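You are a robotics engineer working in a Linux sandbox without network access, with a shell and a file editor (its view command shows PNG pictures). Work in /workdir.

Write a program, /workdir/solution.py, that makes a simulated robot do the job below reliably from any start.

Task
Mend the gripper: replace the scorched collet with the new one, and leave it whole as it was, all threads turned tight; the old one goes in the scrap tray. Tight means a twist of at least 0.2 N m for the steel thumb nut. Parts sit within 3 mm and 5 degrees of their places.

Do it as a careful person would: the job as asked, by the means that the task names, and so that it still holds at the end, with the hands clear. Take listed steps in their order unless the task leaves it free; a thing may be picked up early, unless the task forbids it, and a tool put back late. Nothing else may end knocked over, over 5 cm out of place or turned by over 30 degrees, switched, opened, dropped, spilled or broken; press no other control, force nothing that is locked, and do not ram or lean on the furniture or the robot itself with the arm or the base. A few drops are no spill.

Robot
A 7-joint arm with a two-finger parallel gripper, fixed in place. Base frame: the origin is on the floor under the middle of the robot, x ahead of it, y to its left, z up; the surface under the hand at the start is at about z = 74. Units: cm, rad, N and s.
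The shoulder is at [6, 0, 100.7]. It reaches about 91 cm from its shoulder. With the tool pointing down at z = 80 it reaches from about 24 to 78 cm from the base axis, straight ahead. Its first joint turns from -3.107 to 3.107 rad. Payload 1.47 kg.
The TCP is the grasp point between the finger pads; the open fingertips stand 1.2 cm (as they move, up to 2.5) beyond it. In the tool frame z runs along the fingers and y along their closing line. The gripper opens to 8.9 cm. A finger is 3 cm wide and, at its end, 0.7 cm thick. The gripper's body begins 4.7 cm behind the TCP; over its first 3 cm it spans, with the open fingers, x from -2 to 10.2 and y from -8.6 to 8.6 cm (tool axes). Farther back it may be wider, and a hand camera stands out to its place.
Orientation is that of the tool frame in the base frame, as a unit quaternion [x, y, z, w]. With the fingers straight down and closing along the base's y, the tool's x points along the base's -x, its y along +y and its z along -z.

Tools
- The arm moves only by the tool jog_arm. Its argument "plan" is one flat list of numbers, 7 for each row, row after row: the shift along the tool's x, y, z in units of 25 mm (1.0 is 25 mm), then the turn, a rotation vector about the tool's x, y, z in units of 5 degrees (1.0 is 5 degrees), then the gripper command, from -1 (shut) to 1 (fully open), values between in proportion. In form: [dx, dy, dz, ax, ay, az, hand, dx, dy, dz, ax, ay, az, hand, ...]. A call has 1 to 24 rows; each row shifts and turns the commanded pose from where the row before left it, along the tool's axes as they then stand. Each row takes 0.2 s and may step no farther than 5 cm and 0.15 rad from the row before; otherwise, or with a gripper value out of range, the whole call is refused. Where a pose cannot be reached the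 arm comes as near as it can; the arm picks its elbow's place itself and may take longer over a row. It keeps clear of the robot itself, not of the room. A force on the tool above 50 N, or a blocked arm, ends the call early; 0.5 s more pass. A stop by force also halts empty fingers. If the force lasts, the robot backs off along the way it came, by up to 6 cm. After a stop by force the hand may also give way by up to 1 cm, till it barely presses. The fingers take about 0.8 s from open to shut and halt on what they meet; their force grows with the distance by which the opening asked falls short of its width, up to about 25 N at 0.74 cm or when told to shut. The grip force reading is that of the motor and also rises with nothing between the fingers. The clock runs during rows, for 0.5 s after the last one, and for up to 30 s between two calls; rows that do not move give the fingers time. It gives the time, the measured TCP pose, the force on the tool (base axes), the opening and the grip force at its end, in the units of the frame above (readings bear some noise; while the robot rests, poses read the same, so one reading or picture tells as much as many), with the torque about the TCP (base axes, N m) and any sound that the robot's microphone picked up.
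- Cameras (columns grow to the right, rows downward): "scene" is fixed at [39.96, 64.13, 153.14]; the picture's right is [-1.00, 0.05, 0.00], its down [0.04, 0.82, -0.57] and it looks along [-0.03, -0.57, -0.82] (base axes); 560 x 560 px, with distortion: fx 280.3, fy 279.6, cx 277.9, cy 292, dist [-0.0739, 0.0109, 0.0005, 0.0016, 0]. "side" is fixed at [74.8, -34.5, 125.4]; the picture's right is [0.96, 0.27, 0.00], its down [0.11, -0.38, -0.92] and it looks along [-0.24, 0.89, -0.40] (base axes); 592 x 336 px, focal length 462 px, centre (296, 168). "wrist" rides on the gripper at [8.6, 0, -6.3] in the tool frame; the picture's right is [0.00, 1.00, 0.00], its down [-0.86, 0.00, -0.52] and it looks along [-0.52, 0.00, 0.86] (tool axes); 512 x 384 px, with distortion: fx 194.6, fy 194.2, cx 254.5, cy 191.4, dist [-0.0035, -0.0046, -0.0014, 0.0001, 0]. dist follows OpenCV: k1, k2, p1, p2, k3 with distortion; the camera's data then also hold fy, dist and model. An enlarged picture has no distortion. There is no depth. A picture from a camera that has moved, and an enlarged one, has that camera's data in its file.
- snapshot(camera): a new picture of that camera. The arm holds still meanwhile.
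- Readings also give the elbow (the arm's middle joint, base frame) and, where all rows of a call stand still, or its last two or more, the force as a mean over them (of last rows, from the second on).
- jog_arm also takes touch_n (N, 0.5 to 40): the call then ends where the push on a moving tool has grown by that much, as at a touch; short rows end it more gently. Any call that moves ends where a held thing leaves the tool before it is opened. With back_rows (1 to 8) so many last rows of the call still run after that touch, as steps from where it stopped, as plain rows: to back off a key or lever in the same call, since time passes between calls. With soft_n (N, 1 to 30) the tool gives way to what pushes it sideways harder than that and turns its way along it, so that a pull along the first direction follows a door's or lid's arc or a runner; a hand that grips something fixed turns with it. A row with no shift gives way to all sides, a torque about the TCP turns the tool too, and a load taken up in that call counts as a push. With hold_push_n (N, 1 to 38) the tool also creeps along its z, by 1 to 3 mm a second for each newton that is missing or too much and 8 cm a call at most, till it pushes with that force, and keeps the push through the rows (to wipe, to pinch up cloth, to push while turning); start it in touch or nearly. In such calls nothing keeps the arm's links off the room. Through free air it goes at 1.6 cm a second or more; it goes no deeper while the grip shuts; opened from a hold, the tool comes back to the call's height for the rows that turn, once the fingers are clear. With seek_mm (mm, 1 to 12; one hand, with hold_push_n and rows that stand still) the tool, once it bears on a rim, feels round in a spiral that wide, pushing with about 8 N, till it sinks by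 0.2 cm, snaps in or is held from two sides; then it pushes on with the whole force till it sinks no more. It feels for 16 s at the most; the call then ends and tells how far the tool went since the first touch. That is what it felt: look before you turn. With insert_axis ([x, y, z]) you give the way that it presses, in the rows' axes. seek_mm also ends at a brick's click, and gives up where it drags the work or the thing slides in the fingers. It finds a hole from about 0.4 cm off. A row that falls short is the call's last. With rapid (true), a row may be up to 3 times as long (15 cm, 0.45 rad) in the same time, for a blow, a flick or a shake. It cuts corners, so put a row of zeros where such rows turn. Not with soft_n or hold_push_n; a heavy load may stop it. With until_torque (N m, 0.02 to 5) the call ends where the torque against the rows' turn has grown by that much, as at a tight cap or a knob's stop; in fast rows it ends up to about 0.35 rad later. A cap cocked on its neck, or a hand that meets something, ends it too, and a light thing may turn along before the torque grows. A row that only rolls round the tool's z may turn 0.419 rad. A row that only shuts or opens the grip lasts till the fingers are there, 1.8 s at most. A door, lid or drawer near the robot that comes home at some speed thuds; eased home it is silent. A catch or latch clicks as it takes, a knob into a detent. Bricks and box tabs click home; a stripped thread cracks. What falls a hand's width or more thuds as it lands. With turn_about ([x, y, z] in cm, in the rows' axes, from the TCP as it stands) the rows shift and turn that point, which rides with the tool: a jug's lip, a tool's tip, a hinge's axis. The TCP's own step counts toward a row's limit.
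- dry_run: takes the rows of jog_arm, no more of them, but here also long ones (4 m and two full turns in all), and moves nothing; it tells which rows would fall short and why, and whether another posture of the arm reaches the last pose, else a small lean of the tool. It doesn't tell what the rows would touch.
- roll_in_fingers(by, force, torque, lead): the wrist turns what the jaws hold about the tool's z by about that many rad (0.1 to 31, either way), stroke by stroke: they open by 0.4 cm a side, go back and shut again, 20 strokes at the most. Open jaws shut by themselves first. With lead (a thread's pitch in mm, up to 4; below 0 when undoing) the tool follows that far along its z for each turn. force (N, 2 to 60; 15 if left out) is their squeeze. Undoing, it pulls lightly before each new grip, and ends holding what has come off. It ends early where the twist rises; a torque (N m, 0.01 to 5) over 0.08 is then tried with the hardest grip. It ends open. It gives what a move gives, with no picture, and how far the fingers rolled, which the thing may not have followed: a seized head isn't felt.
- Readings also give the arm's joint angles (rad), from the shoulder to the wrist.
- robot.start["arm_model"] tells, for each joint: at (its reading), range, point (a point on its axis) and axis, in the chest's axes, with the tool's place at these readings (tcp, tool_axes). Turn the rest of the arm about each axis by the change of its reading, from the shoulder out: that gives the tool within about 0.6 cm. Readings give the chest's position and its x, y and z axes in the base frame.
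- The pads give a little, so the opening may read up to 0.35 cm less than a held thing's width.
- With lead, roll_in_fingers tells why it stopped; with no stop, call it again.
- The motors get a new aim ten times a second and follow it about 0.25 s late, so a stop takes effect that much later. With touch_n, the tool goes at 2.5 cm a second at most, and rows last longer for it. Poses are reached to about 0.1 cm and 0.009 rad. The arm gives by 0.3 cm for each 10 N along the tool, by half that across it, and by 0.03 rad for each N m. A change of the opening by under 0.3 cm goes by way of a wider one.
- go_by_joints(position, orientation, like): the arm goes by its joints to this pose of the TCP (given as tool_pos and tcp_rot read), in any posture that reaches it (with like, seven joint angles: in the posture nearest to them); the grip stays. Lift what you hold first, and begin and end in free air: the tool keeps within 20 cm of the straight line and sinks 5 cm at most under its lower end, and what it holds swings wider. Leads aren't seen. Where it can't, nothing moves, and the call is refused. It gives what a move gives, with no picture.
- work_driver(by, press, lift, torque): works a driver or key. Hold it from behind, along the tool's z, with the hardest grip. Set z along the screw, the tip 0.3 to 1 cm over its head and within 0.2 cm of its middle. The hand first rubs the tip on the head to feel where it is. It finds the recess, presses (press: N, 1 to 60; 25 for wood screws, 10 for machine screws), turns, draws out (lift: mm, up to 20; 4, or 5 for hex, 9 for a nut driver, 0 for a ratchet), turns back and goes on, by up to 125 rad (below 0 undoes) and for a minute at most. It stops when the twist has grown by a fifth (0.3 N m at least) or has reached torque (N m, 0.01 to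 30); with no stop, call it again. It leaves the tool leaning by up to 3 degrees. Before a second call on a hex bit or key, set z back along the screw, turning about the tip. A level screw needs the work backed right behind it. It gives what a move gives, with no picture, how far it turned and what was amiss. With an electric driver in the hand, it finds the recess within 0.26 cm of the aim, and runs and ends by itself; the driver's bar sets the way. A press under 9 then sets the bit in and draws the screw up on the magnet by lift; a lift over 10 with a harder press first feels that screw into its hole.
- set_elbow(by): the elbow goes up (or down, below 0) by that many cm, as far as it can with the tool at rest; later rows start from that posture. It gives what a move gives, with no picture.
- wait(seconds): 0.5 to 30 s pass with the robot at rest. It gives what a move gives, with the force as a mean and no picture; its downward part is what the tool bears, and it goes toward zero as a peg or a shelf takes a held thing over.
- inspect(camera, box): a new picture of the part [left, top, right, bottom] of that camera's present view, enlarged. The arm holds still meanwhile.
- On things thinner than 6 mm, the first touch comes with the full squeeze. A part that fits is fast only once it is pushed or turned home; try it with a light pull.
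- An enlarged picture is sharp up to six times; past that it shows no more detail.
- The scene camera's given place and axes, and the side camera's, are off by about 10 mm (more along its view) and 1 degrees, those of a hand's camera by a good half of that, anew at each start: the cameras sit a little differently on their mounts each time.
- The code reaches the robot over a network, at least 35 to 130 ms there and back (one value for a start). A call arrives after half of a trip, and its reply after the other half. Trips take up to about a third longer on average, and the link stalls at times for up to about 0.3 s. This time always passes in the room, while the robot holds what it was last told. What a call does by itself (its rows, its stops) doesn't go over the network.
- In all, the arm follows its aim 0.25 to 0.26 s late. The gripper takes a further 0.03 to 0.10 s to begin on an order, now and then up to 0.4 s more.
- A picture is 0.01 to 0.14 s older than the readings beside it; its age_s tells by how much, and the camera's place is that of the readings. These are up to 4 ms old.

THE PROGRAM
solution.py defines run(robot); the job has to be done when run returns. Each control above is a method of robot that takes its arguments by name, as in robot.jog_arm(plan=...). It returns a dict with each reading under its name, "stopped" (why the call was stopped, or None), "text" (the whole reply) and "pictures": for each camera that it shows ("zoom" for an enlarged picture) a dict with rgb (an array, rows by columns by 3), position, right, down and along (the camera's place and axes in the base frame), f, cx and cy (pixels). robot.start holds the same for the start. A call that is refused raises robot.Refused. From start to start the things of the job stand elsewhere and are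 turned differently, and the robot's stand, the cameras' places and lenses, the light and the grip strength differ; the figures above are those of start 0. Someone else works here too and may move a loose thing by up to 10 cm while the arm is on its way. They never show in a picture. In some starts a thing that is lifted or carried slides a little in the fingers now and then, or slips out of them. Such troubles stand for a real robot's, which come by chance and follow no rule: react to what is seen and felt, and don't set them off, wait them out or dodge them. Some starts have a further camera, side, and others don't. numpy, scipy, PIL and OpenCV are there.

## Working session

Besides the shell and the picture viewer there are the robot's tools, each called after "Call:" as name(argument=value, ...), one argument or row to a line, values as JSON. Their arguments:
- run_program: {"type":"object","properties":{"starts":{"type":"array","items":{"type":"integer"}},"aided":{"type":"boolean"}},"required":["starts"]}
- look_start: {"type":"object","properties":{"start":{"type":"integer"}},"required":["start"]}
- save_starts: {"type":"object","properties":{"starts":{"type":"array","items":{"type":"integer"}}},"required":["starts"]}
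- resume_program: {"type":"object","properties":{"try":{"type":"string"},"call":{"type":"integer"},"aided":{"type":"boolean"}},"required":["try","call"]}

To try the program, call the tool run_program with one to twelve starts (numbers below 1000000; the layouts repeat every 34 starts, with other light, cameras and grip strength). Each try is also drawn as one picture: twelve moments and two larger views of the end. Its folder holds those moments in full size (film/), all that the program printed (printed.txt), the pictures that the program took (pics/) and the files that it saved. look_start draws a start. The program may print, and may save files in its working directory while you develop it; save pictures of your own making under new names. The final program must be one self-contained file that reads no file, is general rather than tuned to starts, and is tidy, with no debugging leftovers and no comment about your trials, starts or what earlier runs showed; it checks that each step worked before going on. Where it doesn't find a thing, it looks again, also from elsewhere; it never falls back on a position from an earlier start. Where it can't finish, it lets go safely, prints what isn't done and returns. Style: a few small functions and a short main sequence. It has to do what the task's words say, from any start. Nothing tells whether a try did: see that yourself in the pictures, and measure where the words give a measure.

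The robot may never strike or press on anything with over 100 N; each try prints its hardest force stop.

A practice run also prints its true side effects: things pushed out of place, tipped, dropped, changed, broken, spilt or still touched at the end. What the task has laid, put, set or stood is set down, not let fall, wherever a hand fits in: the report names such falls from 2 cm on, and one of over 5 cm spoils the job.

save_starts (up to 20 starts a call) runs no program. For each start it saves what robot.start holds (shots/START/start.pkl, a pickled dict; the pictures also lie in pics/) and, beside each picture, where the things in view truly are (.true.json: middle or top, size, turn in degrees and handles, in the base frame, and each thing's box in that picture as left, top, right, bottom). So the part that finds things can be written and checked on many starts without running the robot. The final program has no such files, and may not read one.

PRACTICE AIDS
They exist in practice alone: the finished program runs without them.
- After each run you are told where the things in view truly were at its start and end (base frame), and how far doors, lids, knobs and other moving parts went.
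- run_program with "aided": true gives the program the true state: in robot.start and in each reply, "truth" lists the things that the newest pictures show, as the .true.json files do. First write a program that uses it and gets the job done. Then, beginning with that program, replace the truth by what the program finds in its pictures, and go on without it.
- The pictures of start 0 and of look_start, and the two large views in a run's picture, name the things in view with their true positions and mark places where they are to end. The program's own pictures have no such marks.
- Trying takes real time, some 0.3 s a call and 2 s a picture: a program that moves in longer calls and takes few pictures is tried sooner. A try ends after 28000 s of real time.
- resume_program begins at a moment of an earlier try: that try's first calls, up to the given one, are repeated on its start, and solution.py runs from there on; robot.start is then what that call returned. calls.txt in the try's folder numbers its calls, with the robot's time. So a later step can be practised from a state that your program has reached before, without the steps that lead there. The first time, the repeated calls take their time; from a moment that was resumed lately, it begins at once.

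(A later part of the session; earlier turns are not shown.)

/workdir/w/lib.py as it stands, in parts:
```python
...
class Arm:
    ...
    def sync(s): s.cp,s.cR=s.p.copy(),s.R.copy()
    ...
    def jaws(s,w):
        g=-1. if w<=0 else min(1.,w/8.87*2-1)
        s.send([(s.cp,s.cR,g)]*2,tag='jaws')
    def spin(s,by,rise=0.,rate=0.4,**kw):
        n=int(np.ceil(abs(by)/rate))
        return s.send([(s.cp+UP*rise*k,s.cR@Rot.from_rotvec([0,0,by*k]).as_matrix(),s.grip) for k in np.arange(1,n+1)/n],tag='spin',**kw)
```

Call:
run_program(
  starts=[0,5],
  aided=true,
)

```text
start 0: the program crashed; ended at 379 s after 216 calls; force stops 0; side effects: none; picture: runs/007_start0/film.png
truly, at the start (base frame, cm): collet middle [60.2, 32.5, 81.8], turned -45.0 degrees; new collet middle [75.6, 43.0, 76.0], turned -157.0 degrees; collet middle [65.3, 27.4, 81.8], turned -45.0 degrees; collet middle [67.8, 24.8, 81.8], turned -45.0 degrees; silver keeper plate middle [64.0, 28.6, 80.6], turned -45.0 degrees; black stripper plate middle [64.0, 28.6, 83.4], turned -45.0 degrees; white spacer middle [70.2, 22.4, 82.0], turned -45.0 degrees; steel thumb nut middle [57.8, 34.9, 84.5], turned -45.0 degrees; steel thumb nut middle [70.2, 22.4, 84.5], turned -45.0 degrees; scorched collet middle [62.7, 29.9, 81.8], turned -45.0 degrees; scrap top [42.1, 46.1, 74.4], turned -74.0 degrees; scrap tray middle [42.1, 46.1, 75.5], turned -74.0 degrees
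truly, at the end (base frame, cm): collet middle [60.2, 32.5, 81.8], turned -45.0 degrees; new collet middle [81.6, 15.1, 76.0], turned -161.0 degrees; collet middle [65.3, 27.4, 81.8], turned -45.0 degrees; collet middle [67.8, 24.8, 81.8], turned -45.0 degrees; silver keeper plate middle [68.1, 8.7, 74.4], turned -45.0 degrees; black stripper plate middle [51.7, 25.0, 74.4], turned -45.0 degrees; white spacer middle [46.2, 17.9, 75.0], turned -45.0 degrees; white spacer middle [53.2, 10.8, 75.0], turned -45.0 degrees; steel thumb nut middle [41.3, 23.0, 74.7], turned -90.0 degrees; steel thumb nut middle [58.1, 6.0, 74.7], turned -79.0 degrees; scorched collet middle [41.9, 46.1, 76.4], turned -45.0 degrees; scrap top [42.1, 46.1, 74.4], turned -74.0 degrees; leaflet middle [82.3, 58.2, 87.3], turned -43.0 degrees
.5, -0.7] Tz -0.01 w 4.96 0.0 q 0.721 -0.182 
   err [ 1.01 -1.66  1.35] 375.0 [78.45, 17.75, 89.35] yaw -20.1 tilt 8.8 -2.9 F [0.5, 0.7, -0.7] Tz 0.01 w 8.88 0.1 q 0.368 0.695 {'out of reach, approached as far as the arm can': 'row 9 (row 9: the arm is stretched; short by 0.5 cm and 0.105 rad)'}
FOUND {'name': 'new collet', 'centre': [81.6, 15.1, 76.0], 'size': [3.3, 3.3, 4.0], 'yaw': -161.0, 'tilt': 0, 'foot_top_z': [74.0, 78.0]} [81.67766953 15.16497116 74.        ]
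   err [-3.15  2.57 -0.18] 375.8 [78.45, 17.67, 89.32] yaw -20.6 tilt 8.8 -3.2 F [-0.9, -0.3, -1.2] Tz 0.0 w 8.88 0.1 q 0.293 0.698 {'out of reach, approached as far as the arm can': 'row 1 (row 1: the arm is stretched; short by 1.0 cm and 0.105 rad)'}
  jaws err [ 0.01 -0.05  0.04] 377.4 [78.46, 17.62, 89.36] yaw -20.6 tilt 8.8 -3.2 F [0.07, -0.1, -0.03] Tz -0.04 w 4.22 0.0 q 0.293 0.698 
   err [-3.24  2.34  9.23] 378.1 [78.36, 17.44, 89.01] yaw -21.7 tilt 8.3 -2.9 F [0.0, -0.2, 0.1] Tz -0.01 w 4.22 0.2 q 0.119 0.677 {'out of reach, approached as far as the arm can': 'row 1 (row 1: the arm is stretched; short by 2.3 cm and 0.105 rad)'}
   err [-3.14  2.17 10.84] 379.1 [78.46, 17.27, 88.62] yaw -22.1 tilt 8.1 -3.0 F [0.8, -0.4, -0.2] Tz -0.02 w 4.22 0.1 q 0.105 0.681 {'out of reach, approached as far as the arm can': 'row 1 (row 1: the arm is stretched; short by 2.6 cm and 0.087 rad)'}
Traceback (most recent call last):
  File "solution.py", line 174, in run
    try: job(robot)
         ~~~^^^^^^^
  File "solution.py", line 166, in job
    grasp(a,name,np.array([*t['centre'][:2],74.]),y); lift(a,name); put(a,name,dst,yaw,top); release(a,name)
    ~~~~~^^^^^^^^^^^^^^^^^^^^^^^^^^^^^^^^^^^^^^^^^^^
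  File "solution.py", line 78, in grasp
    a.exact(g,yaw,0); a.jaws(0)
    ~~~~~~~^^^^^^^^^
  File "solution.py", line 52, in exact
    s.send([(s.cp+e,s.cR,s.grip)]*2,tag='corr')
    ~~~~~~^^^^^^^^^^^^^^^^^^^^^^^^^^^^^^^^^^^^^
  File "solution.py", line 34, in send
    r=s.r.jog_arm(plan=[float(round(v,5)) for v in plan],**kw); s.take(r)
Refused: row 1 steps farther than a row can; nothing moved

start 5: the program ran to its end; ended at 714 s after 424 calls; force stops 0; side effects: none; picture: runs/007_start5/film.png
truly, at the start (base frame, cm): collet middle [60.5, -4.6, 81.8], turned -90.0 degrees; new collet middle [74.1, -20.8, 76.0], turned -122.0 degrees; collet middle [60.5, -11.8, 81.8], turned -90.0 degrees; collet middle [60.5, -15.4, 81.8], turned -90.0 degrees; silver keeper plate middle [60.5, -10.0, 80.6], turned -90.0 degrees; black stripper plate middle [60.5, -10.0, 83.4], turned -90.0 degrees; white spacer middle [60.5, -1.2, 82.0], turned -90.0 degrees; white spacer middle [60.5, -18.8, 82.0], turned -90.0 degrees; steel thumb nut middle [60.5, -1.2, 84.5], turned -90.0 degrees; steel thumb nut middle [60.5, -18.8, 84.5], turned -90.0 degrees; scorched collet middle [60.5, -8.2, 81.8], turned -90.0 degrees; scrap top [53.8, 16.7, 74.4], turned -98.0 degrees; scrap tray middle [53.8, 16.7, 75.5], turned -98.0 degrees
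truly, at the end (base frame, cm): collet middle [60.5, -4.6, 81.8], turned -90.0 degrees; new collet middle [60.5, -8.2, 81.8], turned -122.0 degrees; collet middle [60.5, -11.8, 81.8], turned -90.0 degrees; collet middle [60.5, -15.3, 81.8], turned -90.0 degrees; silver keeper plate middle [60.5, -10.0, 80.6], turned -90.0 degrees; black stripper plate middle [60.5, -10.0, 83.4], turned -90.0 degrees; white spacer middle [60.5, -1.2, 82.0], turned -88.0 degrees; white spacer middle [60.5, -18.8, 82.0], turned -90.0 degrees; steel thumb nut middle [60.5, -1.2, 84.7], turned -59.0 degrees; steel thumb nut middle [60.5, -18.8, 84.7], turned -49.0 degrees; scorched collet middle [53.9, 16.8, 76.4], turned -90.0 degrees; scrap top [53.8, 16.7, 74.4], turned -98.0 degrees; scrap tray middle [53.8, 16.7, 75.5], turned -98.0 degrees; leaflet middle [91.3, -15.0, 87.3], turned -99.0 degrees
w 127.3 tilt -0.1 0.1 F [0.67, 0.39, 0.08] Tz -0.02 w 2.62 23.4 q 0.265 -2.461 
  spin err [ 0.02  0.04 -0.15] 684.7 [60.54, -18.78, 86.44] yaw -164.9 tilt 0.2 -0.1 F [1.6, 1.9, 1.6] Tz -0.05 w 2.62 23.1 q -0.62 2.313 
  jaws err [-0.01 -0.05 -0.16] 685.9 [60.51, -18.87, 86.43] yaw -164.9 tilt 0.2 -0.1 F [0.25, 0.58, 0.08] Tz -0.02 w 4.0 0.0 q -0.618 2.313 
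  spin err [-0.01 -0.07 -0.2 ] 689.2 [60.51, -18.89, 86.39] yaw 127.4 tilt -0.2 -0.2 F [0.7, -0.2, -0.3] Tz 0.01 w 4.0 0.0 q 0.251 -2.464 
  jaws err [ 0.03 -0.02 -0.18] 690.6 [60.55, -18.84, 86.41] yaw 127.4 tilt -0.1 -0.2 F [1.01, 0.42, -0.1] Tz 0.01 w 2.68 23.0 q 0.251 -2.463 
  spin err [ 0.04  0.05 -0.18] 693.8 [60.56, -18.77, 86.32] yaw -165.1 tilt 0.2 0.0 F [2.2, 2.0, 2.1] Tz -0.01 w 2.68 22.5 q -0.597 2.323 
  jaws err [-0.02 -0.02 -0.29] 694.9 [60.5, -18.84, 86.21] yaw -165.1 tilt 0.1 0.0 F [0.62, 0.4, 0.68] Tz -0.01 w 4.04 0.0 q -0.597 2.32 
  spin err [ 0.04 -0.04 -0.17] 698.1 [60.56, -18.86, 86.33] yaw 127.5 tilt 0.1 -0.2 F [-0.1, 0.0, 0.0] Tz 0.0 w 4.04 0.0 q 0.271 -2.459 
  jaws err [ 0.03 -0.01 -0.2 ] 699.5 [60.55, -18.83, 86.3] yaw 127.4 tilt -0.1 -0.1 F [0.64, 0.25, 0.73] Tz 0.03 w 2.67 22.8 q 0.271 -2.457 
  spin err [-0.06 -0.01 -0.14] 701.4 [60.46, -18.83, 86.28] yaw 43.7 tilt 0.0 0.3 F [-0.6, 0.0, 0.3] Tz -0.07 w 2.67 22.7 q 0.031 -1.091 {'stopped': 'stopped in row 5: the torque grew by the amount asked; the commanded pose is now the measured one', 'stopped in row 5': 'the torque grew by the amount asked; the commanded pose is now the measured one'}
  spin err [-0.02  0.03  0.  ] 705.8 [60.44, -18.8, 86.28] yaw 9.8 tilt 0.1 0.4 F [0.8, 0.0, -0.4] Tz 0.08 w 2.67 22.7 q -0.066 -0.531 
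   err [-0.02  0.03  0.  ] 707.0 [60.44, -18.8, 86.28] yaw 9.8 tilt 0.1 0.4 F [-0.12, 0.12, 0.09] Tz 0.08 w 2.67 23.1 q -0.066 -0.531 
TIGHT 5 {'name': 'steel thumb nut', 'centre': [60.5, -18.8, 84.7], 'size': [2.7, 2.7, 1.5], 'yaw': -49.0, 'tilt': 0, 'foot_top_z': [83.9, 85.4]}
  jaws err [-0.02  0.03 -0.01] 708.2 [60.44, -18.8, 86.27] yaw 9.2 tilt 0.2 0.4 F [-0.16, 0.01, -0.18] Tz -0.03 w 4.27 0.0 q -0.066 -0.524 
   err [-0.04  0.03  0.07] 709.2 [60.42, -18.8, 89.57] yaw 9.2 tilt 0.2 0.2 F [-0.3, 0.6, 0.0] Tz 0.0 w 4.27 0.1 q -0.07 -0.52 
   err [ 0.01  0.02 -0.01] 710.0 [60.47, -18.81, 89.49] yaw 9.2 tilt 0.2 0.4 F [0.39, 0.03, 0.21] Tz 0.0 w 4.27 0.0 q -0.068 -0.52 
   err [-0.05  0.    0.05] 714.0 [60.45, -4.0, 94.05] yaw -89.7 tilt 0.1 -0.2 F [0.12, 0.18, 0.27] Tz -0.03 w 8.87 0.1 q -0.222 1.449
```

```bash
cd /workdir; ls runs/007_start5 . ; grep -E "^(LIFT|CARRY|PUT|BLOCK|TIGHT|PITCH)" runs/007_start5/printed.txt | cut -c1-120; sed -n 1,50p runs/007_start5/printed.txt | cut -c1-170
```

```text
.:
pics
runs
shots
solution.py
start0
w

runs/007_start5:
calls.txt
film
film.png
pics
printed.txt
shots_3790.pkl
solution.py
LIFT steel thumb nut True 2.7 [ 0.   -0.03  2.22] (88.0, 0)
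CARRY steel thumb nut 2.7 [-0.03  0.01  2.2 ] -147.0 0
PUT steel thumb nut [-0.02  0.    0.04]
LIFT steel thumb nut True 2.69 [-0.08 -0.03  2.34] (90.0, 0)
CARRY steel thumb nut 2.69 [-0.03  0.04  2.26] -127.0 0
PUT steel thumb nut [-0.07  0.06  0.06]
LIFT black stripper plate True 4.8 [-0.14 -0.01  1.98] (-90.0, 0)
CARRY black stripper plate 4.8 [-0.06  0.04  1.98] -90.0 0
PUT black stripper plate [ 0.1   0.06 -0.02]
LIFT white spacer True 1.59 [ 0.   -0.02  1.72] (-87.0, 0)
CARRY white spacer 1.59 [ 0.02 -0.01  1.65] -87.0 0
PUT white spacer [ 0.05 -0.07  0.05]
LIFT white spacer True 1.61 [-0.13 -0.03  1.77] (-90.0, 0)
CARRY white spacer 1.61 [-0.11 -0.04  1.84] -90.0 0
PUT white spacer [-0.12  0.03 -0.06]
LIFT silver keeper plate True 4.81 [-0.03 -0.04  2.  ] (-90.0, 0)
CARRY silver keeper plate 4.81 [-0.05 -0.07  1.98] -90.0 0
PUT silver keeper plate [ 0.    0.01 -0.02]
LIFT scorched collet True 2.6 [-0.02  0.06  1.85] (-90.0, 0)
CARRY scorched collet 2.6 [-0.01  0.03  1.87] -90.0 0
PUT scorched collet [ 0.13  0.06 -0.06]
LIFT new collet True 2.58 [ 0.1  -0.02  1.9 ] (-122.0, 0)
CARRY new collet 2.58 [0.02 0.   1.91] -122.0 0
PUT new collet [-0.04  0.04 -0.04]
LIFT silver keeper plate True 4.82 [0.13 0.02 2.06] (-90.0, 0)
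CARRY silver keeper plate 4.82 [0.12 0.03 2.05] -90.0 0
PUT silver keeper plate [ 0.04 -0.06  0.  ]
LIFT white spacer True 1.6 [-0.1  -0.02  1.82] (-87.0, 0)
CARRY white spacer 1.6 [-0.08 -0.04  1.83] -87.0 0
PUT white spacer [-0.02 -0.    0.01]
LIFT white spacer True 1.6 [-0.1   0.    1.78] (-90.0, 0)
CARRY white spacer 1.6 [0.   0.03 1.76] -90.0 0
PUT white spacer [-0.01 -0.04  0.  ]
LIFT black stripper plate True 4.81 [0.06 0.02 2.11] (-90.0, 0)
CARRY black stripper plate 4.81 [0.03 0.02 2.08] -90.0 0
PUT black stripper plate [0.   0.   0.42]
LIFT steel thumb nut True 2.66 [-0.03 -0.03  1.81] (-147.0, 1)
CARRY steel thumb nut 2.66 [-0.06  0.01  1.83] 88.0 1
PUT steel thumb nut [ 0.04 -0.   -0.03]
TIGHT 5 {'name': 'steel thumb nut', 'centre': [60.5, -1.2, 84.7], 'size': [2.7, 2.7, 1.5], 'yaw': -59.0, 'tilt': 0, 'foo
LIFT steel thumb nut True 2.67 [ 0.08 -0.02  1.81] (-127.0, 1)
CARRY steel thumb nut 2.67 [0.03 0.02 1.84] 90.0 1
BLOCKED [ 0.01 -0.01  0.04]
PUT steel thumb nut [ 0.02  0.02 -0.08]
TIGHT 5 {'name': 'steel thumb nut', 'centre': [60.5, -18.8, 84.7], 'size': [2.7, 2.7, 1.5], 'yaw': -49.0, 'tilt': 0, 'fo
   err [ 0.02 -0.    0.08] 4.7 [47.33, -7.58, 108.08] yaw -10.5 tilt -16.9 2.8 F [0.3, -0.01, 0.15] Tz 0.01 w 8.89 0.0 q -0.229 -0.009 
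NEW [ 74.1 -20.8  76. ] TRAY {'name': 'scrap tray', 'centre': [53.8, 16.7, 75.5], 'size': [13.0, 10.0, 3.0], 'yaw': -98.0, 'tilt': 0, 'foot_top_z': [74.0, 77.0]}
   err [ 0.03 -0.02 -0.04] 7.0 [53.64, -8.76, 95.76] yaw -10.4 tilt -0.4 -0.2 F [0.11, 0.13, -0.27] Tz -0.01 w 8.89 0.1 q -0.222 -0.009 
   err [0.07 0.05 0.04] 11.1 [56.65, -14.64, 95.0] yaw 79.6 tilt 2.1 11.1 F [-0.05, 0.36, -0.09] Tz 0.0 w 8.89 0.1 q -0.201 -1.874 
   err [0.04 0.04 0.02] 16.6 [58.33, -5.34, 94.98] yaw -80.0 tilt 1.9 -11.4 F [0.5, 0.4, 0.3] Tz -0.04 w 8.89 0.1 q -0.229 1.454 
   err [-0.03  0.06  0.03] 18.3 [58.48, -4.16, 94.99] yaw -100.2 tilt -1.9 -11.2 F [-0.24, 0.19, -0.07] Tz 0.01 w 8.89 0.1 q -0.246 1.799 
   err [-0.08 -0.   -0.02] 21.4 [66.91, -7.56, 94.02] yaw -159.1 tilt -18.3 -7.2 F [0.01, 0.09, 0.07] Tz -0.02 w 8.89 0.1 q -0.346 2.608 
   err [-0.07  0.04  0.01] 23.2 [60.43, -1.16, 89.51] yaw -147.4 tilt 0.1 -0.1 F [0.5, 0.5, -0.4] Tz 0.01 w 8.89 0.0 q -0.325 2.466 
  jaws err [-0.06  0.02 -0.01] 24.8 [60.44, -1.18, 89.49] yaw -147.4 tilt 0.0 -0.1 F [-0.04, -0.04, 0.05] Tz -0.02 w 4.16 0.1 q -0.325 2.466 
   err [-0.04  0.11  0.01] 26.2 [60.46, -1.09, 86.44] yaw -147.4 tilt 0.0 -0.1 F [0.4, 0.08, -0.55] Tz 0.01 w 4.16 0.0 q -0.316 2.454 
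  corr err [-0.07  0.07  0.04] 27.1 [60.47, -1.24, 86.46] yaw -147.4 tilt 0.0 -0.1 F [-0.1, -0.1, -0.8] Tz 0.0 w 4.16 0.1 q -0.316 2.45 
  corr err [-0.02  0.12  0.04] 28.1 [60.55, -1.15, 86.43] yaw -147.4 tilt 0.0 -0.1 F [-0.3, 0.3, 0.5] Tz 0.0 w 4.16 0.0 q -0.316 2.452 
  corr err [-0.03  0.08  0.08] 29.1 [60.49, -1.24, 86.47] yaw -147.4 tilt 0.0 -0.1 F [-0.3, -0.2, -0.4] Tz -0.02 w 4.16 0.1 q -0.316 2.45 
  jaws err [-0.05  0.12  0.08] 30.5 [60.47, -1.2, 86.47] yaw -147.3 tilt 0.0 0.0 F [-0.46, 0.71, 0.27] Tz -0.06 w 2.64 22.8 q -0.316 2.45 
  spin err [-0.05  0.17  0.05] 33.7 [60.47, -1.15, 86.52] yaw 145.6 tilt -0.1 0.1 F [-0.3, 2.6, -0.6] Tz 0.01 w 2.64 23.0 q 0.429 -2.428 
  jaws err [-0.05  0.03  0.05] 34.9 [60.47, -1.29, 86.52] yaw 145.0 tilt 0.0 0.1 F [0.01, 0.48, -0.2] Tz 0.03 w 3.99 0.0 q 0.426 -2.423 
  spin err [-0.05  0.08  0.06] 38.0 [60.47, -1.24, 86.53] yaw -147.2 tilt 0.1 -0.1 F [-0.1, -0.4, -0.1] Tz 0.0 w 3.99 0.0 q -0.342 2.44 
  jaws err [-0.06  0.12  0.06] 39.4 [60.46, -1.2, 86.53] yaw -147.0 tilt 0.1 0.0 F [-0.4, 0.49, 0.16] Tz 0.03 w 2.61 23.1 q -0.34 2.438 
  spin err [-0.03  0.14  0.05] 42.6 [60.49, -1.18, 86.6] yaw 145.4 tilt 0.0 0.1 F [0.9, 3.2, 0.9] Tz -0.01 w 2.61 23.0 q 0.405 -2.433 
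  jaws err [-0.07  0.01  0.12] 43.8 [60.45, -1.31, 86.67] yaw 145.1 tilt 0.0 0.0 F [-0.04, 0.27, 0.04] Tz 0.01 w 4.03 0.1 q 0.401 -2.429 
  spin err [-0.09  0.07  0.07] 47.0 [60.43, -1.25, 86.62] yaw -147.1 tilt -0.4 0.0 F [-0.3, 0.0, -0.6] Tz -0.01 w 4.03 0.0 q -0.356 2.435 
  jaws err [-0.1   0.08  0.08] 48.4 [60.42, -1.24, 86.63] yaw -147.0 tilt -0.4 0.0 F [-0.47, 0.77, 0.12] Tz -0.02 w 2.65 22.7 q -0.354 2.433 
  spin err [-0.08  0.18  0.07] 51.5 [60.44, -1.14, 86.71] yaw 145.6 tilt -0.1 0.0 F [1.1, 2.6, -1.6] Tz 0.04 w 2.65 23.0 q 0.393 -2.44 
  jaws err [-0.04 -0.    0.1 ] 52.9 [60.48, -1.32, 86.74] yaw 145.0 tilt -0.1 0.0 F [0.11, 0.76, -0.53] Tz -0.03 w 4.04 0.0 q 0.389 -2.435 
  spin err [-0.06  0.06  0.15] 56.2 [60.46, -1.26, 86.79] yaw -147.4 tilt -0.1 0.1 F [0.0, 0.9, -0.6] Tz 0.01 w 4.04 0.0 q -0.365 2.436 
  jaws err [-0.09  0.09  0.16] 57.6 [60.43, -1.23, 86.8] yaw -147.4 tilt -0.2 0.2 F [-0.48, 0.65, 0.25] Tz -0.02 w 2.68 23.1 q -0.363 2.435 
  spin err [-0.09  0.2   0.17] 60.8 [60.43, -1.12, 86.89] yaw 145.4 tilt 0.0 0.1 F [0.0, 2.5, 0.6] Tz -0.04 w 2.68 23.5 q 0.38 -2.445 
  jaws err [-0.08  0.04  0.17] 62.4 [60.44, -1.28, 86.89] yaw 145.0 tilt 0.0 0.1 F [-0.07, 1.2, -0.01] Tz 0.03 w 4.02 0.0 q 0.379 -2.44 
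  spin err [-0.06  0.02  0.14] 65.6 [60.46, -1.3, 86.86] yaw -147.2 tilt 0.1 0.1 F [-0.7, 0.2, 1.1] Tz -0.02 w 4.02 0.0 q -0.368 2.429 
  jaws err [-0.01  0.15  0.14] 67.0 [60.51, -1.17, 86.86] yaw -147.1 tilt -0.1 0.2 F [-0.59, 0.58, 0.05] Tz 0.01 w 2.71 22.8 q -0.367 2.428 
  spin err [0.01 0.12 0.15] 70.1 [60.53, -1.2, 86.95] yaw 145.0 tilt -0.1 0.0 F [0.0, 0.7, -1.7] Tz 0.02 w 2.71 22.8 q 0.372 -2.438 
  jaws err [0.   0.13 0.25] 71.5 [60.52, -1.19, 87.05] yaw 145.0 tilt -0.1 0.0 F [-0.1, 0.13, -0.47] Tz -0.01 w 4.03 0.0 q 0.372 -2.44 
  spin err [ 0.03 -0.02  0.2 ] 74.7 [60.55, -1.34, 87.0] yaw -147.6 tilt -0.1 0.2 F [0.2, -0.1, 0.1] Tz -0.01 w 4.03 0.0 q -0.372 2.433 
  jaws err [-0.06  0.11  0.26] 76.1 [60.46, -1.21, 87.06] yaw -146.9 tilt -0.2 0.2 F [-1.33, 1.27, 0.2] Tz 0.01 w 2.66 23.2 q -0.368 2.424 
  spin err [-0.09  0.18  0.29] 79.3 [60.43, -1.14, 87.17] yaw 145.2 tilt 0.2 0.2 F [-0.8, 2.9, 0.2] Tz 0.01 w 2.66 22.6 q 0.368 -2.447 
  jaws err [0.02 0.04 0.28] 80.5 [60.54, -1.28, 87.16] yaw 145.2 tilt -0.3 -0.2 F [0.07, 0.31, -0.04] Tz 0.04 w 4.05 0.2 q 0.363 -2.442 
  spin err [-0.05  0.07  0.29] 83.7 [60.47, -1.25, 87.17] yaw -147.3 tilt 0.1 0.1 F [-0.1, -0.2, -0.1] Tz 0.0 w 4.05 0.1 q -0.372 2.431 
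  jaws err [-0.06  0.11  0.28] 85.1 [60.46, -1.21, 87.16] yaw -147.2 tilt -0.1 0.2 F [-0.55, 0.34, 0.22] Tz -0.01 w 2.63 23.3 q -0.37 2.429 
  spin err [-0.06  0.18  0.3 ] 88.3 [60.46, -1.14, 87.26] yaw 145.3 tilt -0.1 0.1 F [0.2, 3.0, -1.1] Tz -0.04 w 2.63 22.9 q 0.363 -2.45 
  jaws err [0.06 0.07 0.32] 89.4 [60.58, -1.25, 87.28] yaw 145.1 tilt -0.1 0.0 F [0.07, 0.56, -0.53] Tz -0.02 w 4.09 0.1 q 0.361 -2.447 
  spin err [-0.04  0.07  0.35] 92.8 [60.48, -1.25, 87.31] yaw -147.1 tilt -0.1 0.2 F [-0.2, 0.7, -0.1] Tz 0.0 w 4.09 0.0 q -0.37 2.429 
  jaws err [-0.05  0.1   0.36] 94.2 [60.47, -1.22, 87.32] yaw -147.0 tilt -0.1 0.2 F [-0.21, 0.59, 0.09] Tz -0.03 w 2.7 23.0 q -0.37 2.428 
  spin err [-0.04  0.11  0.35] 97.5 [60.48, -1.21, 87.39] yaw 145.6 tilt -0.2 0.1 F [-0.2, 2.9, -1.0] Tz 0.03 w 2.7 23.5 q 0.36 -2.456 
   err [0.   0.02 0.34] 99.6 [60.52, -1.3, 88.28] yaw 145.2 tilt -0.1 0.0 F [0.2, 0.1, -0.1] Tz 0.02 w 2.7 23.0 q 0.36 -2.454 
   err [0.   0.04 0.42] 101.0 [60.52, -1.28, 89.92] yaw 145.2 tilt -0.1 0.0 F [-0.3, -0.9, -0.3] Tz 0.0 w 2.7 23.2 q 0.363 -2.461 
LIFT steel thumb nut True 2.7 [ 0.   -0.03  2.22] (88.0, 0)
   err [-0.09 -0.06  0.36] 106.5 [46.7, 0.9, 89.86] yaw -15.7 tilt 0.2 0.1 F [-0.2, 0.3, -0.1] Tz -0.01 w 2.7 22.7 q 0.237 0.267 
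   err [ 0.01 -0.03  0.4 ] 109.7 [40.51, 1.97, 89.9] yaw -89.8 tilt 0.1 0.1 F [-0.5, 0.1, -0.6] Tz -0.01 w 2.7 22.8 q 0.412 1.478 
CARRY steel thumb nut 2.7 [-0.03  0.01  2.2 ] -147.0 0
   err [-0.08  0.05  0.47] 115.3 [40.43, 2.02, 77.82] yaw -89.8 tilt 0.1 0.1 F [0.5, -0.4, 0.1] Tz -0.02 w 2.7 22.4 q 0.468 1.62 
```

```bash
cd /workdir; L=runs/007_start5/printed.txt; n=$(grep -n "CARRY black" $L | tail -1 | cut -d: -f1); sed -n "$n,$((n+48))p" $L | cut -c1-175 | grep -v jaws; tail -12 runs/007_start5/calls.txt
```

```text
CARRY black stripper plate 4.81 [0.03 0.02 2.08] -90.0 0
   err [-0.01  0.08  0.03] 523.4 [60.52, -9.9, 87.91] yaw -90.4 tilt -0.2 0.2 F [0.32, 0.03, -0.89] Tz 0.0 w 4.81 22.9 q 0.567 1.578 
  corr err [0.07 0.06 0.05] 524.4 [60.61, -10.0, 87.9] yaw -90.4 tilt -0.2 0.2 F [-0.2, 0.1, 0.4] Tz -0.01 w 4.81 22.5 q 0.567 1.576 
  corr err [0.03 0.04 0.05] 525.4 [60.49, -10.0, 87.88] yaw -90.4 tilt -0.2 0.2 F [1.1, 0.3, -2.6] Tz -0.02 w 4.81 22.6 q 0.567 1.576 
   err [0.07 0.05 0.09] 527.6 [60.53, -9.99, 87.02] yaw -90.4 tilt -0.2 0.2 F [0.5, -0.5, -0.3] Tz 0.0 w 4.81 23.2 q 0.559 1.581 
   err [ 0.02 -0.03  0.13] 528.6 [60.55, -10.01, 86.01] yaw -90.4 tilt -0.2 0.2 F [0.0, 0.3, -0.5] Tz 0.02 w 4.81 22.9 q 0.55 1.587 
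   err [0.   0.   0.82] 529.9 [60.53, -9.98, 85.9] yaw -90.3 tilt -0.2 0.2 F [-0.3, 0.5, -1.5] Tz 0.02 w 4.81 22.7 q 0.548 1.587 {'stopped': "stopped in row 4: the force on th
PUT black stripper plate [0.   0.   0.42]
   err [0.01 0.06 0.06] 532.0 [60.54, -9.92, 89.56] yaw -90.3 tilt 0.0 0.2 F [-0.3, -1.0, 0.0] Tz -0.04 w 6.44 0.1 q 0.56 1.559 
   err [0.02 0.06 0.07] 532.8 [60.55, -9.92, 89.57] yaw -90.3 tilt 0.0 0.2 F [-0.17, 0.28, -0.06] Tz 0.0 w 6.44 0.0 q 0.56 1.56 
   err [-0.1   0.09 -0.02] 534.4 [60.4, -3.91, 93.98] yaw -89.7 tilt 0.1 0.1 F [-0.48, 0.23, 0.11] Tz 0.01 w 8.88 0.0 q 0.599 1.628 
   err [0.   0.1  0.01] 535.5 [60.5, -3.9, 89.51] yaw -89.7 tilt 0.1 0.1 F [-0.4, 0.3, 0.1] Tz -0.01 w 8.88 0.0 q 0.569 1.655 
   err [-0.01  0.01 -0.12] 538.1 [40.49, 8.01, 87.88] yaw -89.7 tilt 0.1 -0.1 F [-0.14, 0.02, -0.09] Tz -0.01 w 8.88 0.1 q 0.719 1.564 
   err [0.   0.   0.01] 538.9 [40.5, 8.0, 89.51] yaw -89.8 tilt 0.2 -0.1 F [0.1, -0.2, 0.9] Tz 0.04 w 8.88 0.0 q 0.696 1.552 
   err [-0.02 -0.06 -0.1 ] 540.1 [40.48, 1.94, 89.4] yaw -89.8 tilt 0.2 0.0 F [-0.7, -0.8, 0.1] Tz -0.02 w 8.88 0.0 q 0.583 1.41 
   err [-0.05  0.    0.01] 543.1 [40.45, 2.0, 78.64] yaw -89.7 tilt 0.1 -0.1 F [0.2, 0.9, -0.3] Tz -0.05 w 4.29 0.1 q 0.684 1.585 
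   err [ 0.03  0.02 -0.03] 544.3 [40.53, 2.02, 76.6] yaw -89.8 tilt 0.1 -0.1 F [0.51, -0.09, -0.04] Tz 0.02 w 4.29 0.1 q 0.67 1.688 
   err [-0.03 -0.03 -0.09] 551.9 [40.47, 1.97, 89.41] yaw -89.8 tilt 0.1 -0.1 F [0.0, -0.4, -0.5] Tz 0.03 w 2.66 22.5 q 0.618 1.396 
LIFT steel thumb nut True 2.66 [-0.03 -0.03  1.81] (-147.0, 1)
   err [-0.01 -0.01  0.  ] 557.4 [54.2, -0.2, 89.5] yaw 71.4 tilt 0.2 0.1 F [0.3, 0.9, -0.4] Tz 0.0 w 2.66 23.1 q 0.442 -1.201 
   err [-0.06  0.03  0.03] 560.3 [60.44, -1.17, 89.53] yaw 145.1 tilt 0.2 -0.2 F [-0.4, -0.3, -0.9] Tz 0.0 w 2.66 23.4 q 0.613 -2.379 
CARRY steel thumb nut 2.66 [-0.06  0.01  1.83] 88.0 1
   err [-0.01  0.05  0.03] 561.6 [60.43, -1.12, 88.01] yaw 145.1 tilt 0.2 -0.2 F [0.18, 0.0, -0.66] Tz 0.01 w 2.66 23.1 q 0.604 -2.367 
  corr err [-0.02  0.1   0.07] 562.6 [60.43, -1.12, 88.02] yaw 145.1 tilt 0.2 -0.2 F [0.3, 0.3, -0.4] Tz -0.01 w 2.66 22.8 q 0.604 -2.367 
  corr err [-0.04  0.03 -0.01] 563.5 [60.42, -1.24, 87.9] yaw 145.1 tilt 0.2 -0.2 F [0.6, 0.0, -0.8] Tz 0.0 w 2.66 22.7 q 0.602 -2.368 
  corr err [0.01 0.01 0.  ] 564.5 [60.49, -1.19, 87.99] yaw 145.1 tilt 0.2 -0.2 F [-0.3, -0.3, -0.1] Tz -0.01 w 2.66 22.6 q 0.602 -2.367 
   err [0.03 0.04 0.  ] 566.7 [60.51, -1.16, 87.09] yaw 145.1 tilt 0.2 -0.2 F [0.1, 0.0, -0.2] Tz 0.01 w 2.66 23.6 q 0.597 -2.36 
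   err [ 0.04 -0.    0.37] 567.8 [60.48, -1.17, 86.95] yaw 145.1 tilt 0.1 -0.0 F [-1.0, -0.4, 0.0] Tz -0.02 w 2.66 22.2 q 0.595 -2.36 {'stopped': "stopped in row 3: the force 
PUT steel thumb nut [ 0.04 -0.   -0.03]
  spin err [ 0.02 -0.01  0.  ] 571.0 [60.5, -1.18, 86.87] yaw -147.0 tilt 0.1 0.0 F [0.5, 0.0, -0.3] Tz 0.01 w 2.66 23.4 q -0.204 2.482 
  spin err [-0.02 -0.04 -0.02] 575.4 [60.46, -1.21, 86.85] yaw 145.4 tilt 0.2 -0.1 F [-0.8, 0.2, 0.1] Tz 0.03 w 3.97 0.1 q 0.597 -2.363 
  spin err [-0.01 -0.02 -0.03] 579.9 [60.47, -1.19, 86.76] yaw -147.4 tilt -0.1 0.1 F [0.0, 1.3, 2.7] Tz -0.02 w 2.65 22.5 q -0.211 2.484 
  spin err [-0.04  0.03 -0.09] 584.4 [60.44, -1.14, 86.7] yaw 145.2 tilt 0.3 0.0 F [-0.2, 0.7, 0.7] Tz 0.01 w 4.04 0.2 q 0.593 -2.36 
  spin err [-0.02 -0.01 -0.08] 588.8 [60.46, -1.18, 86.63] yaw -147.5 tilt -0.0 0.1 F [2.4, -0.2, 0.0] Tz 0.01 w 2.67 23.1 q -0.215 2.485 
  spin err [ 0.03  0.02 -0.11] 593.3 [60.51, -1.15, 86.6] yaw 145.2 tilt 0.3 -0.2 F [0.5, 0.1, 0.2] Tz -0.02 w 4.03 0.0 q 0.59 -2.356 
  spin err [ 0.04 -0.01 -0.1 ] 597.9 [60.52, -1.18, 86.53] yaw -147.5 tilt 0.1 0.1 F [1.0, 2.5, 2.0] Tz -0.01 w 2.68 23.2 q -0.18 2.496 
  spin err [-0.03  0.03 -0.15] 602.2 [60.45, -1.14, 86.48] yaw 145.4 tilt 0.1 -0.1 F [0.1, 0.9, 0.0] Tz 0.03 w 3.97 0.2 q 0.59 -2.36 
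  spin err [ 0.   -0.04 -0.14] 606.8 [60.48, -1.21, 86.4] yaw -147.4 tilt -0.2 -0.2 F [0.1, 0.3, 3.0] Tz 0.0 w 2.67 23.1 q -0.183 2.494 
413 694.9 s jog_arm
414 698.1 s jog_arm
415 699.5 s jog_arm
416 701.4 s jog_arm
417 705.8 s jog_arm
418 707.0 s jog_arm
419 707.0 s snapshot
420 708.2 s jog_arm
421 709.2 s jog_arm
422 710.0 s jog_arm
423 714.0 s jog_arm
424 714.1 s snapshot
```

```bash
cd /workdir; cat > w/ms.py <<'E'
import pickle,sys,cv2,numpy as np,glob
S=pickle.load(open(glob.glob(sys.argv[1]+'/shots*.pkl')[0],'rb'))
cols=int(sys.argv[2]); sc=float(sys.argv[3]); idx=eval(sys.argv[4]) if len(sys.argv)>4 else range(len(S))
ims=[]
for i in idx:
    s=S[i]; im=np.ascontiguousarray(s['pic']['rgb'][...,::-1]); im=cv2.resize(im,(int(512*sc),int(384*sc)),interpolation=cv2.INTER_AREA)
    cv2.putText(im,f"{i} {s['tag']}",(3,14),0,0.45,(0,255,255),1); ims.append(im)
while len(ims)%cols: ims.append(ims[0]*0)
cv2.imwrite('w/m.png',np.vstack([np.hstack(ims[i:i+cols]) for i in range(0,len(ims),cols)]))
E
python3 -c "
import pickle
S=pickle.load(open('runs/007_start5/shots_3790.pkl','rb'))
print([(i,s['tag']) for i,s in enumerate(S) if s['tag'].split()[0] not in('gripped','lifted')])"; python3 w/ms.py runs/007_start5 4 0.9 "[0,1,2,4,6,9,11,13,19,22,24,25,28,29,30,33]"
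```

```text
[(0, 'over'), (1, 'cal'), (2, 'cal'), (3, 'cal'), (4, 'cal'), (6, 'carried steel thumb nut'), (8, 'carried steel thumb nut'), (9, 'nonuts'), (12, 'carried black stripper plate'), (13, 'without black stripper plate'), (16, 'carried white spacer'), (19, 'carried white spacer'), (22, 'carried silver keeper plate'), (23, 'without silver keeper plate'), (26, 'carried scorched collet'), (27, 'without scorched collet'), (28, 'over2'), (29, 'find new collet'), (32, 'carried new collet'), (33, 'with new collet'), (34, 'find silver keeper plate'), (37, 'carried silver keeper plate'), (38, 'with silver keeper plate'), (39, 'find white spacer'), (42, 'carried white spacer'), (43, 'with white spacer'), (44, 'find white spacer'), (47, 'carried white spacer'), (48, 'with white spacer'), (49, 'find black stripper plate'), (52, 'carried black stripper plate'), (53, 'with black stripper plate'), (54, 'find steel thumb nut'), (57, 'carried steel thumb nut'), (58, 'tight'), (59, 'find steel thumb nut'), (62, 'carried steel thumb nut'), (63, 'tight'), (64, 'end')]
```

View /workdir/w/m.png

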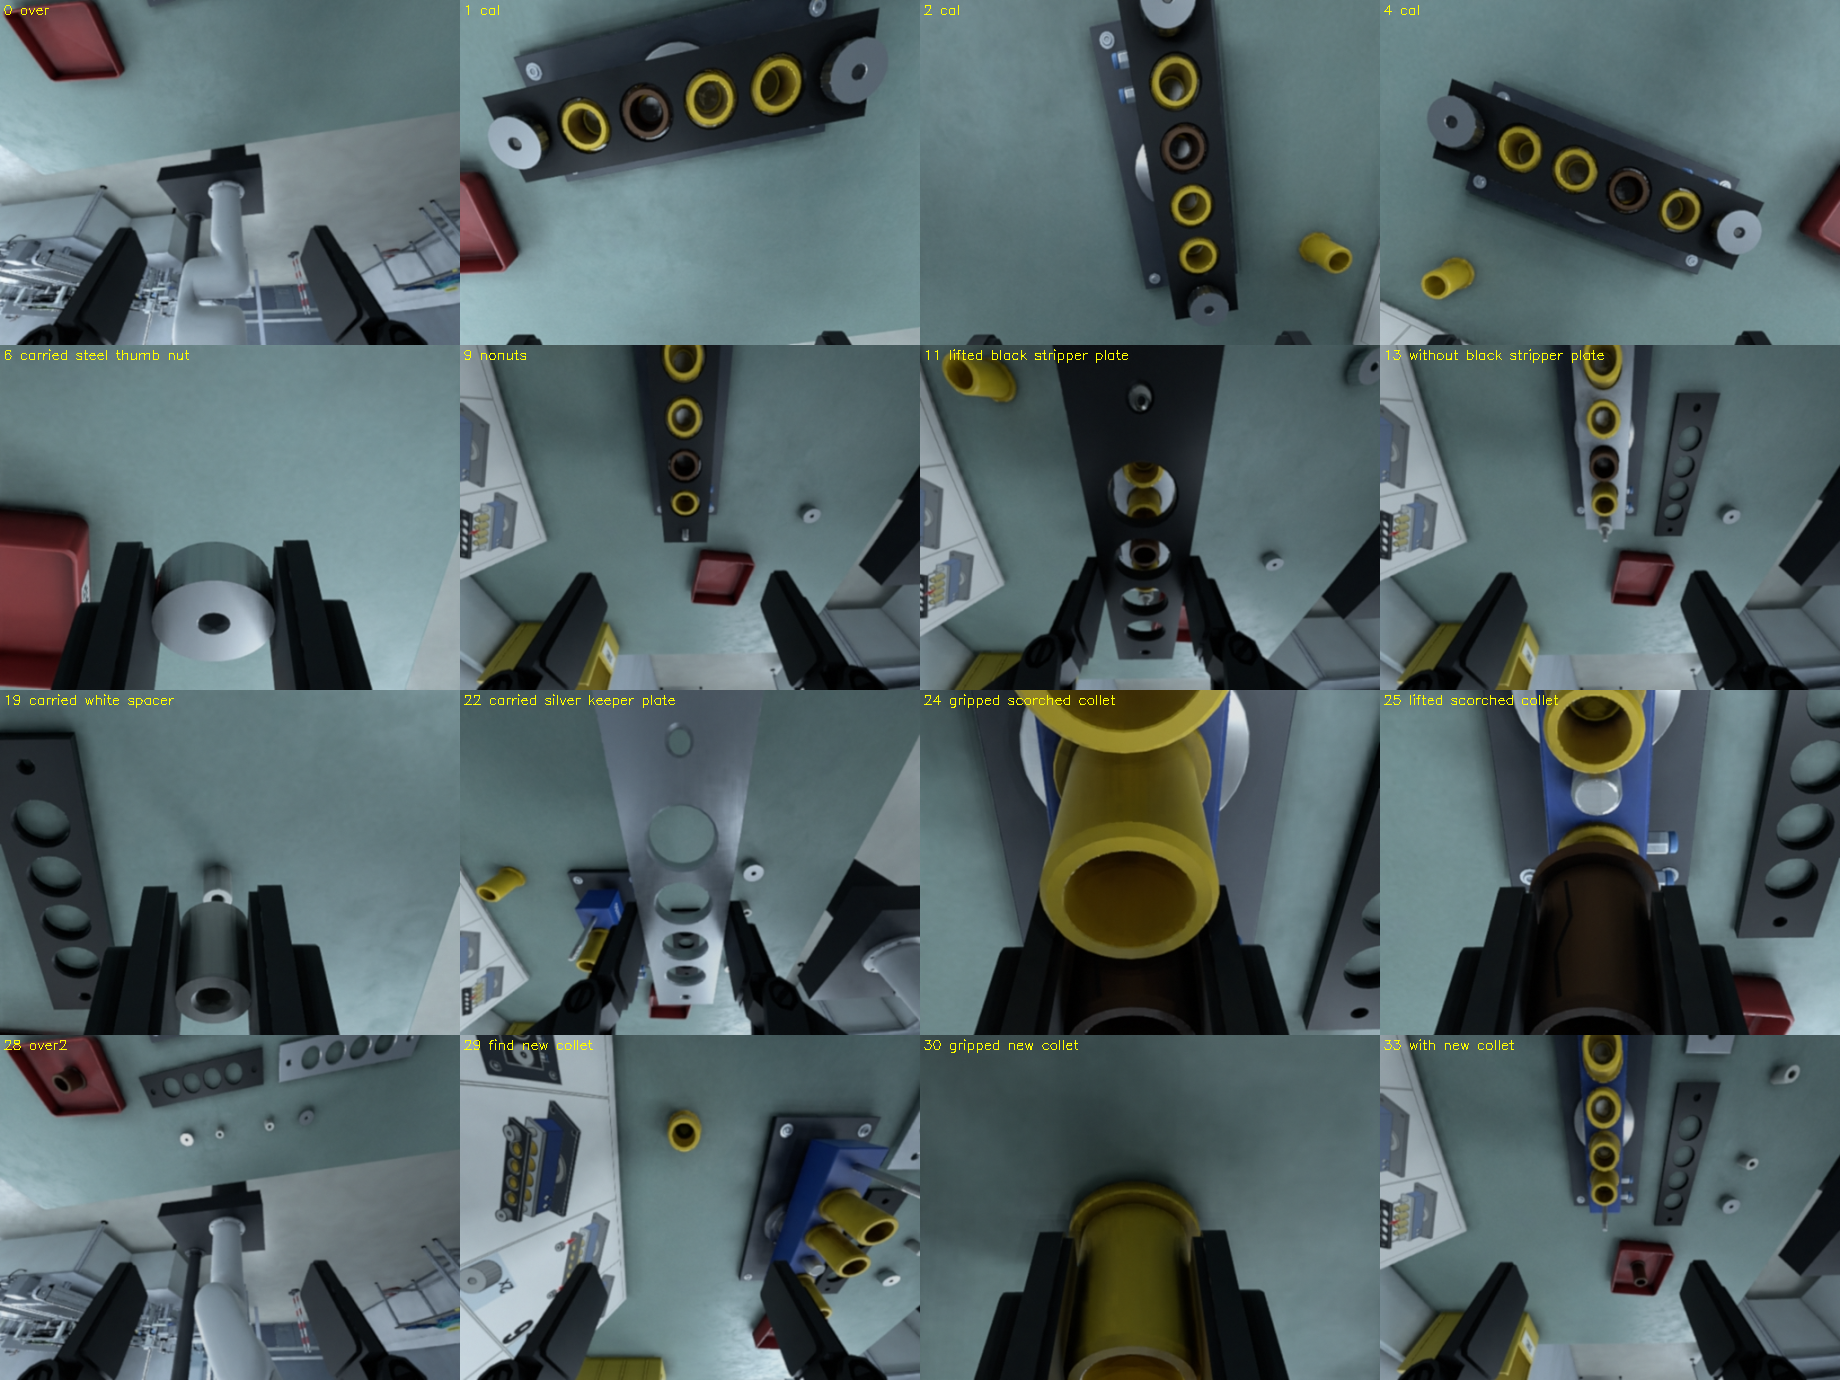

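```bash
cd /workdir; cat w/lib.py > solution.py; cat >> solution.py <<'E'
def run(robot):
    a=Arm(robot)
    def twist():
        T=[]
        for i in range(3):
            T.append(robot.jog_arm(plan=[0,0,0,0,0,0,-1]*2)['torque'][2])
        print('   TW',T)
    for k in range(4):
        a.sync()
        if not a.spin(min(5.1,2.5-a.last['joint angles'][6]),-.05,rate=.3,until_torque=.2): break
        a.jaws(4.); a.spin(-5.1); a.jaws(0)
    twist()
    a.sync(); a.jaws(4.); a.spin(-1.5); a.jaws(0); twist()
    for k in range(10):
        a.spin(.04); twist()
    r=robot.snapshot(camera='wrist'); print([t for t in r['truth'] if 'nut' in t['name']])
    a.jaws(4.)
    r=robot.roll_in_fingers(by=3,lead=1,torque=.3); print(r['text'])
    r=robot.snapshot(camera='wrist'); print([t for t in r['truth'] if 'nut' in t['name']])
E
```

```text
(no output)
```

Call:
resume_program(
  try="runs/007_start5",
  call=418,
  aided=true,
)

```text
start 5: the program ran to its end; ended at 799 s after 69 calls; force stops 0; side effects: none; picture: runs/008_start5/film.png
truly, at the start (base frame, cm): collet middle [60.5, -4.6, 81.8], turned -90.0 degrees; new collet middle [74.1, -20.8, 76.0], turned -122.0 degrees; collet middle [60.5, -11.8, 81.8], turned -90.0 degrees; collet middle [60.5, -15.4, 81.8], turned -90.0 degrees; silver keeper plate middle [60.5, -10.0, 80.6], turned -90.0 degrees; black stripper plate middle [60.5, -10.0, 83.4], turned -90.0 degrees; white spacer middle [60.5, -1.2, 82.0], turned -90.0 degrees; white spacer middle [60.5, -18.8, 82.0], turned -90.0 degrees; steel thumb nut middle [60.5, -1.2, 84.5], turned -90.0 degrees; steel thumb nut middle [60.5, -18.8, 84.5], turned -90.0 degrees; scorched collet middle [60.5, -8.2, 81.8], turned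 -90.0 degrees; scrap top [53.8, 16.7, 74.4], turned -98.0 degrees; scrap tray middle [53.8, 16.7, 75.5], turned -98.0 degrees
truly, at the end (base frame, cm): collet middle [60.4, -4.6, 81.8], turned -90.0 degrees; new collet middle [60.5, -8.2, 81.8], turned -122.0 degrees; collet middle [60.5, -11.8, 81.8], turned -90.0 degrees; collet middle [60.5, -15.3, 81.8], turned -90.0 degrees; silver keeper plate middle [60.5, -10.0, 80.6], turned -90.0 degrees; black stripper plate middle [49.6, -4.0, 74.4], turned -90.0 degrees; white spacer middle [40.5, -5.1, 75.0], turned -90.0 degrees; white spacer middle [40.4, -15.0, 75.0], turned -90.0 degrees; steel thumb nut middle [40.5, 2.0, 74.7], turned -146.0 degrees; steel thumb nut middle [40.5, -22.1, 74.7], turned -128.0 degrees; scorched collet middle [53.8, 16.8, 76.4], turned -90.0 degrees; scrap top [53.8, 16.7, 74.4], turned -98.0 degrees; scrap tray middle [53.8, 16.7, 75.5], turned -98.0 degrees; leaflet middle [91.3, -15.0, 87.3], turned -99.0 degrees
01, 0.01]
  spin err [-0.01 -0.01 -0.02] 766.2 [53.79, -15.3, 89.14] yaw 163.4 tilt 0.0 0.1 F [-0.7, -0.1, 0.8] Tz 0.0 w 0.01 18.4 q 0.946 -2.941 
   TW [0.02, 0.04, 0.03]
  spin err [-0.01 -0.01 -0.03] 769.9 [53.79, -15.3, 89.13] yaw 161.0 tilt 0.0 0.1 F [-0.4, 0.3, 0.5] Tz 0.01 w 0.01 18.8 q 0.937 -2.902 
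   TW [-0.01, -0.02, -0.01]
  spin err [-0.03 -0.02  0.07] 773.6 [53.77, -15.31, 89.23] yaw 158.6 tilt 0.0 0.1 F [-0.6, -0.2, -0.7] Tz -0.01 w 0.01 19.1 q 0.93 -2.866 
   TW [-0.03, -0.04, 0.0]
  spin err [-0.04 -0.03  0.05] 777.4 [53.76, -15.32, 89.21] yaw 156.3 tilt 0.0 0.1 F [0.8, 0.3, 0.3] Tz -0.02 w 0.01 18.8 q 0.923 -2.829 
   TW [0.02, -0.03, 0.0]
  spin err [-0.04 -0.01  0.05] 781.1 [53.76, -15.3, 89.21] yaw 154.1 tilt 0.0 0.1 F [-1.0, 0.3, -0.3] Tz -0.02 w 0.01 18.5 q 0.916 -2.793 
   TW [-0.03, 0.01, -0.01]
  spin err [-0.04  0.    0.04] 784.8 [53.76, -15.29, 89.2] yaw 152.0 tilt -0.1 0.1 F [0.5, 0.1, 0.3] Tz -0.03 w 0.01 18.9 q 0.909 -2.758 
   TW [-0.01, 0.05, 0.05]
  spin err [-0.04 -0.01  0.03] 788.5 [53.76, -15.3, 89.19] yaw 149.6 tilt 0.1 0.2 F [-0.3, 0.2, -0.4] Tz 0.0 w 0.01 18.9 q 0.902 -2.721 
   TW [0.03, 0.03, -0.02]
  spin err [-0.01 -0.07  0.02] 792.2 [53.79, -15.36, 89.18] yaw 147.3 tilt 0.1 0.2 F [0.1, 0.6, 0.2] Tz 0.0 w 0.01 19.0 q 0.894 -2.683 
   TW [-0.04, -0.01, -0.02]
[{'name': 'steel thumb nut', 'centre': [40.5, 2.0, 74.7], 'size': [2.7, 2.7, 1.5], 'yaw': -146.0, 'tilt': 0, 'foot_top_z': [74.0, 75.5]}, {'name': 'steel thumb nut', 'centre': [40.5, -22.1, 74.7], 'size': [2.7, 2.7, 1.5], 'yaw': -128.0, 'tilt': 0, 'foot_top_z': [74.0, 75.5]}]
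  jaws err [-0.02 -0.06  0.03] 796.7 [53.78, -15.35, 89.19] yaw 147.3 tilt 0.1 0.2 F [-0.07, 0.07, -0.34] Tz 0.02 w 3.99 0.0 q 0.894 -2.683 
t: 799.1
tool_pos: [53.78, -15.35, 89.19]
tcp_rot: [0.282, 0.96, 0.002, 0.0]
contact_force: [-0.1, -0.1, 0.1]
mean force: [0.01, -0.04, 0.09]
torque: [-0.01, 0.01, -0.02]
gripper_width: 0.0
grasp_force: 19.4
joint angles: [-1.148, 0.293, 0.894, 2.026, -0.278, 0.948, -2.683]
elbow: [14.4, -9.09, 127.97]
chest position: [0.01, -0.01, 100.69]
chest axes: [[1.0, 0.0, 0.0], [0.0, 1.0, 0.0], [0.0, 0.0, 1.0]]
fingers rolled: 0.0
strokes: 0
stopped: the jaws are shut, and hold nothing
[{'name': 'steel thumb nut', 'centre': [40.5, 2.0, 74.7], 'size': [2.7, 2.7, 1.5], 'yaw': -146.0, 'tilt': 0, 'foot_top_z': [74.0, 75.5]}, {'name': 'steel thumb nut', 'centre': [40.5, -22.1, 74.7], 'size': [2.7, 2.7, 1.5], 'yaw': -128.0, 'tilt': 0, 'foot_top_z': [74.0, 75.5]}]
```

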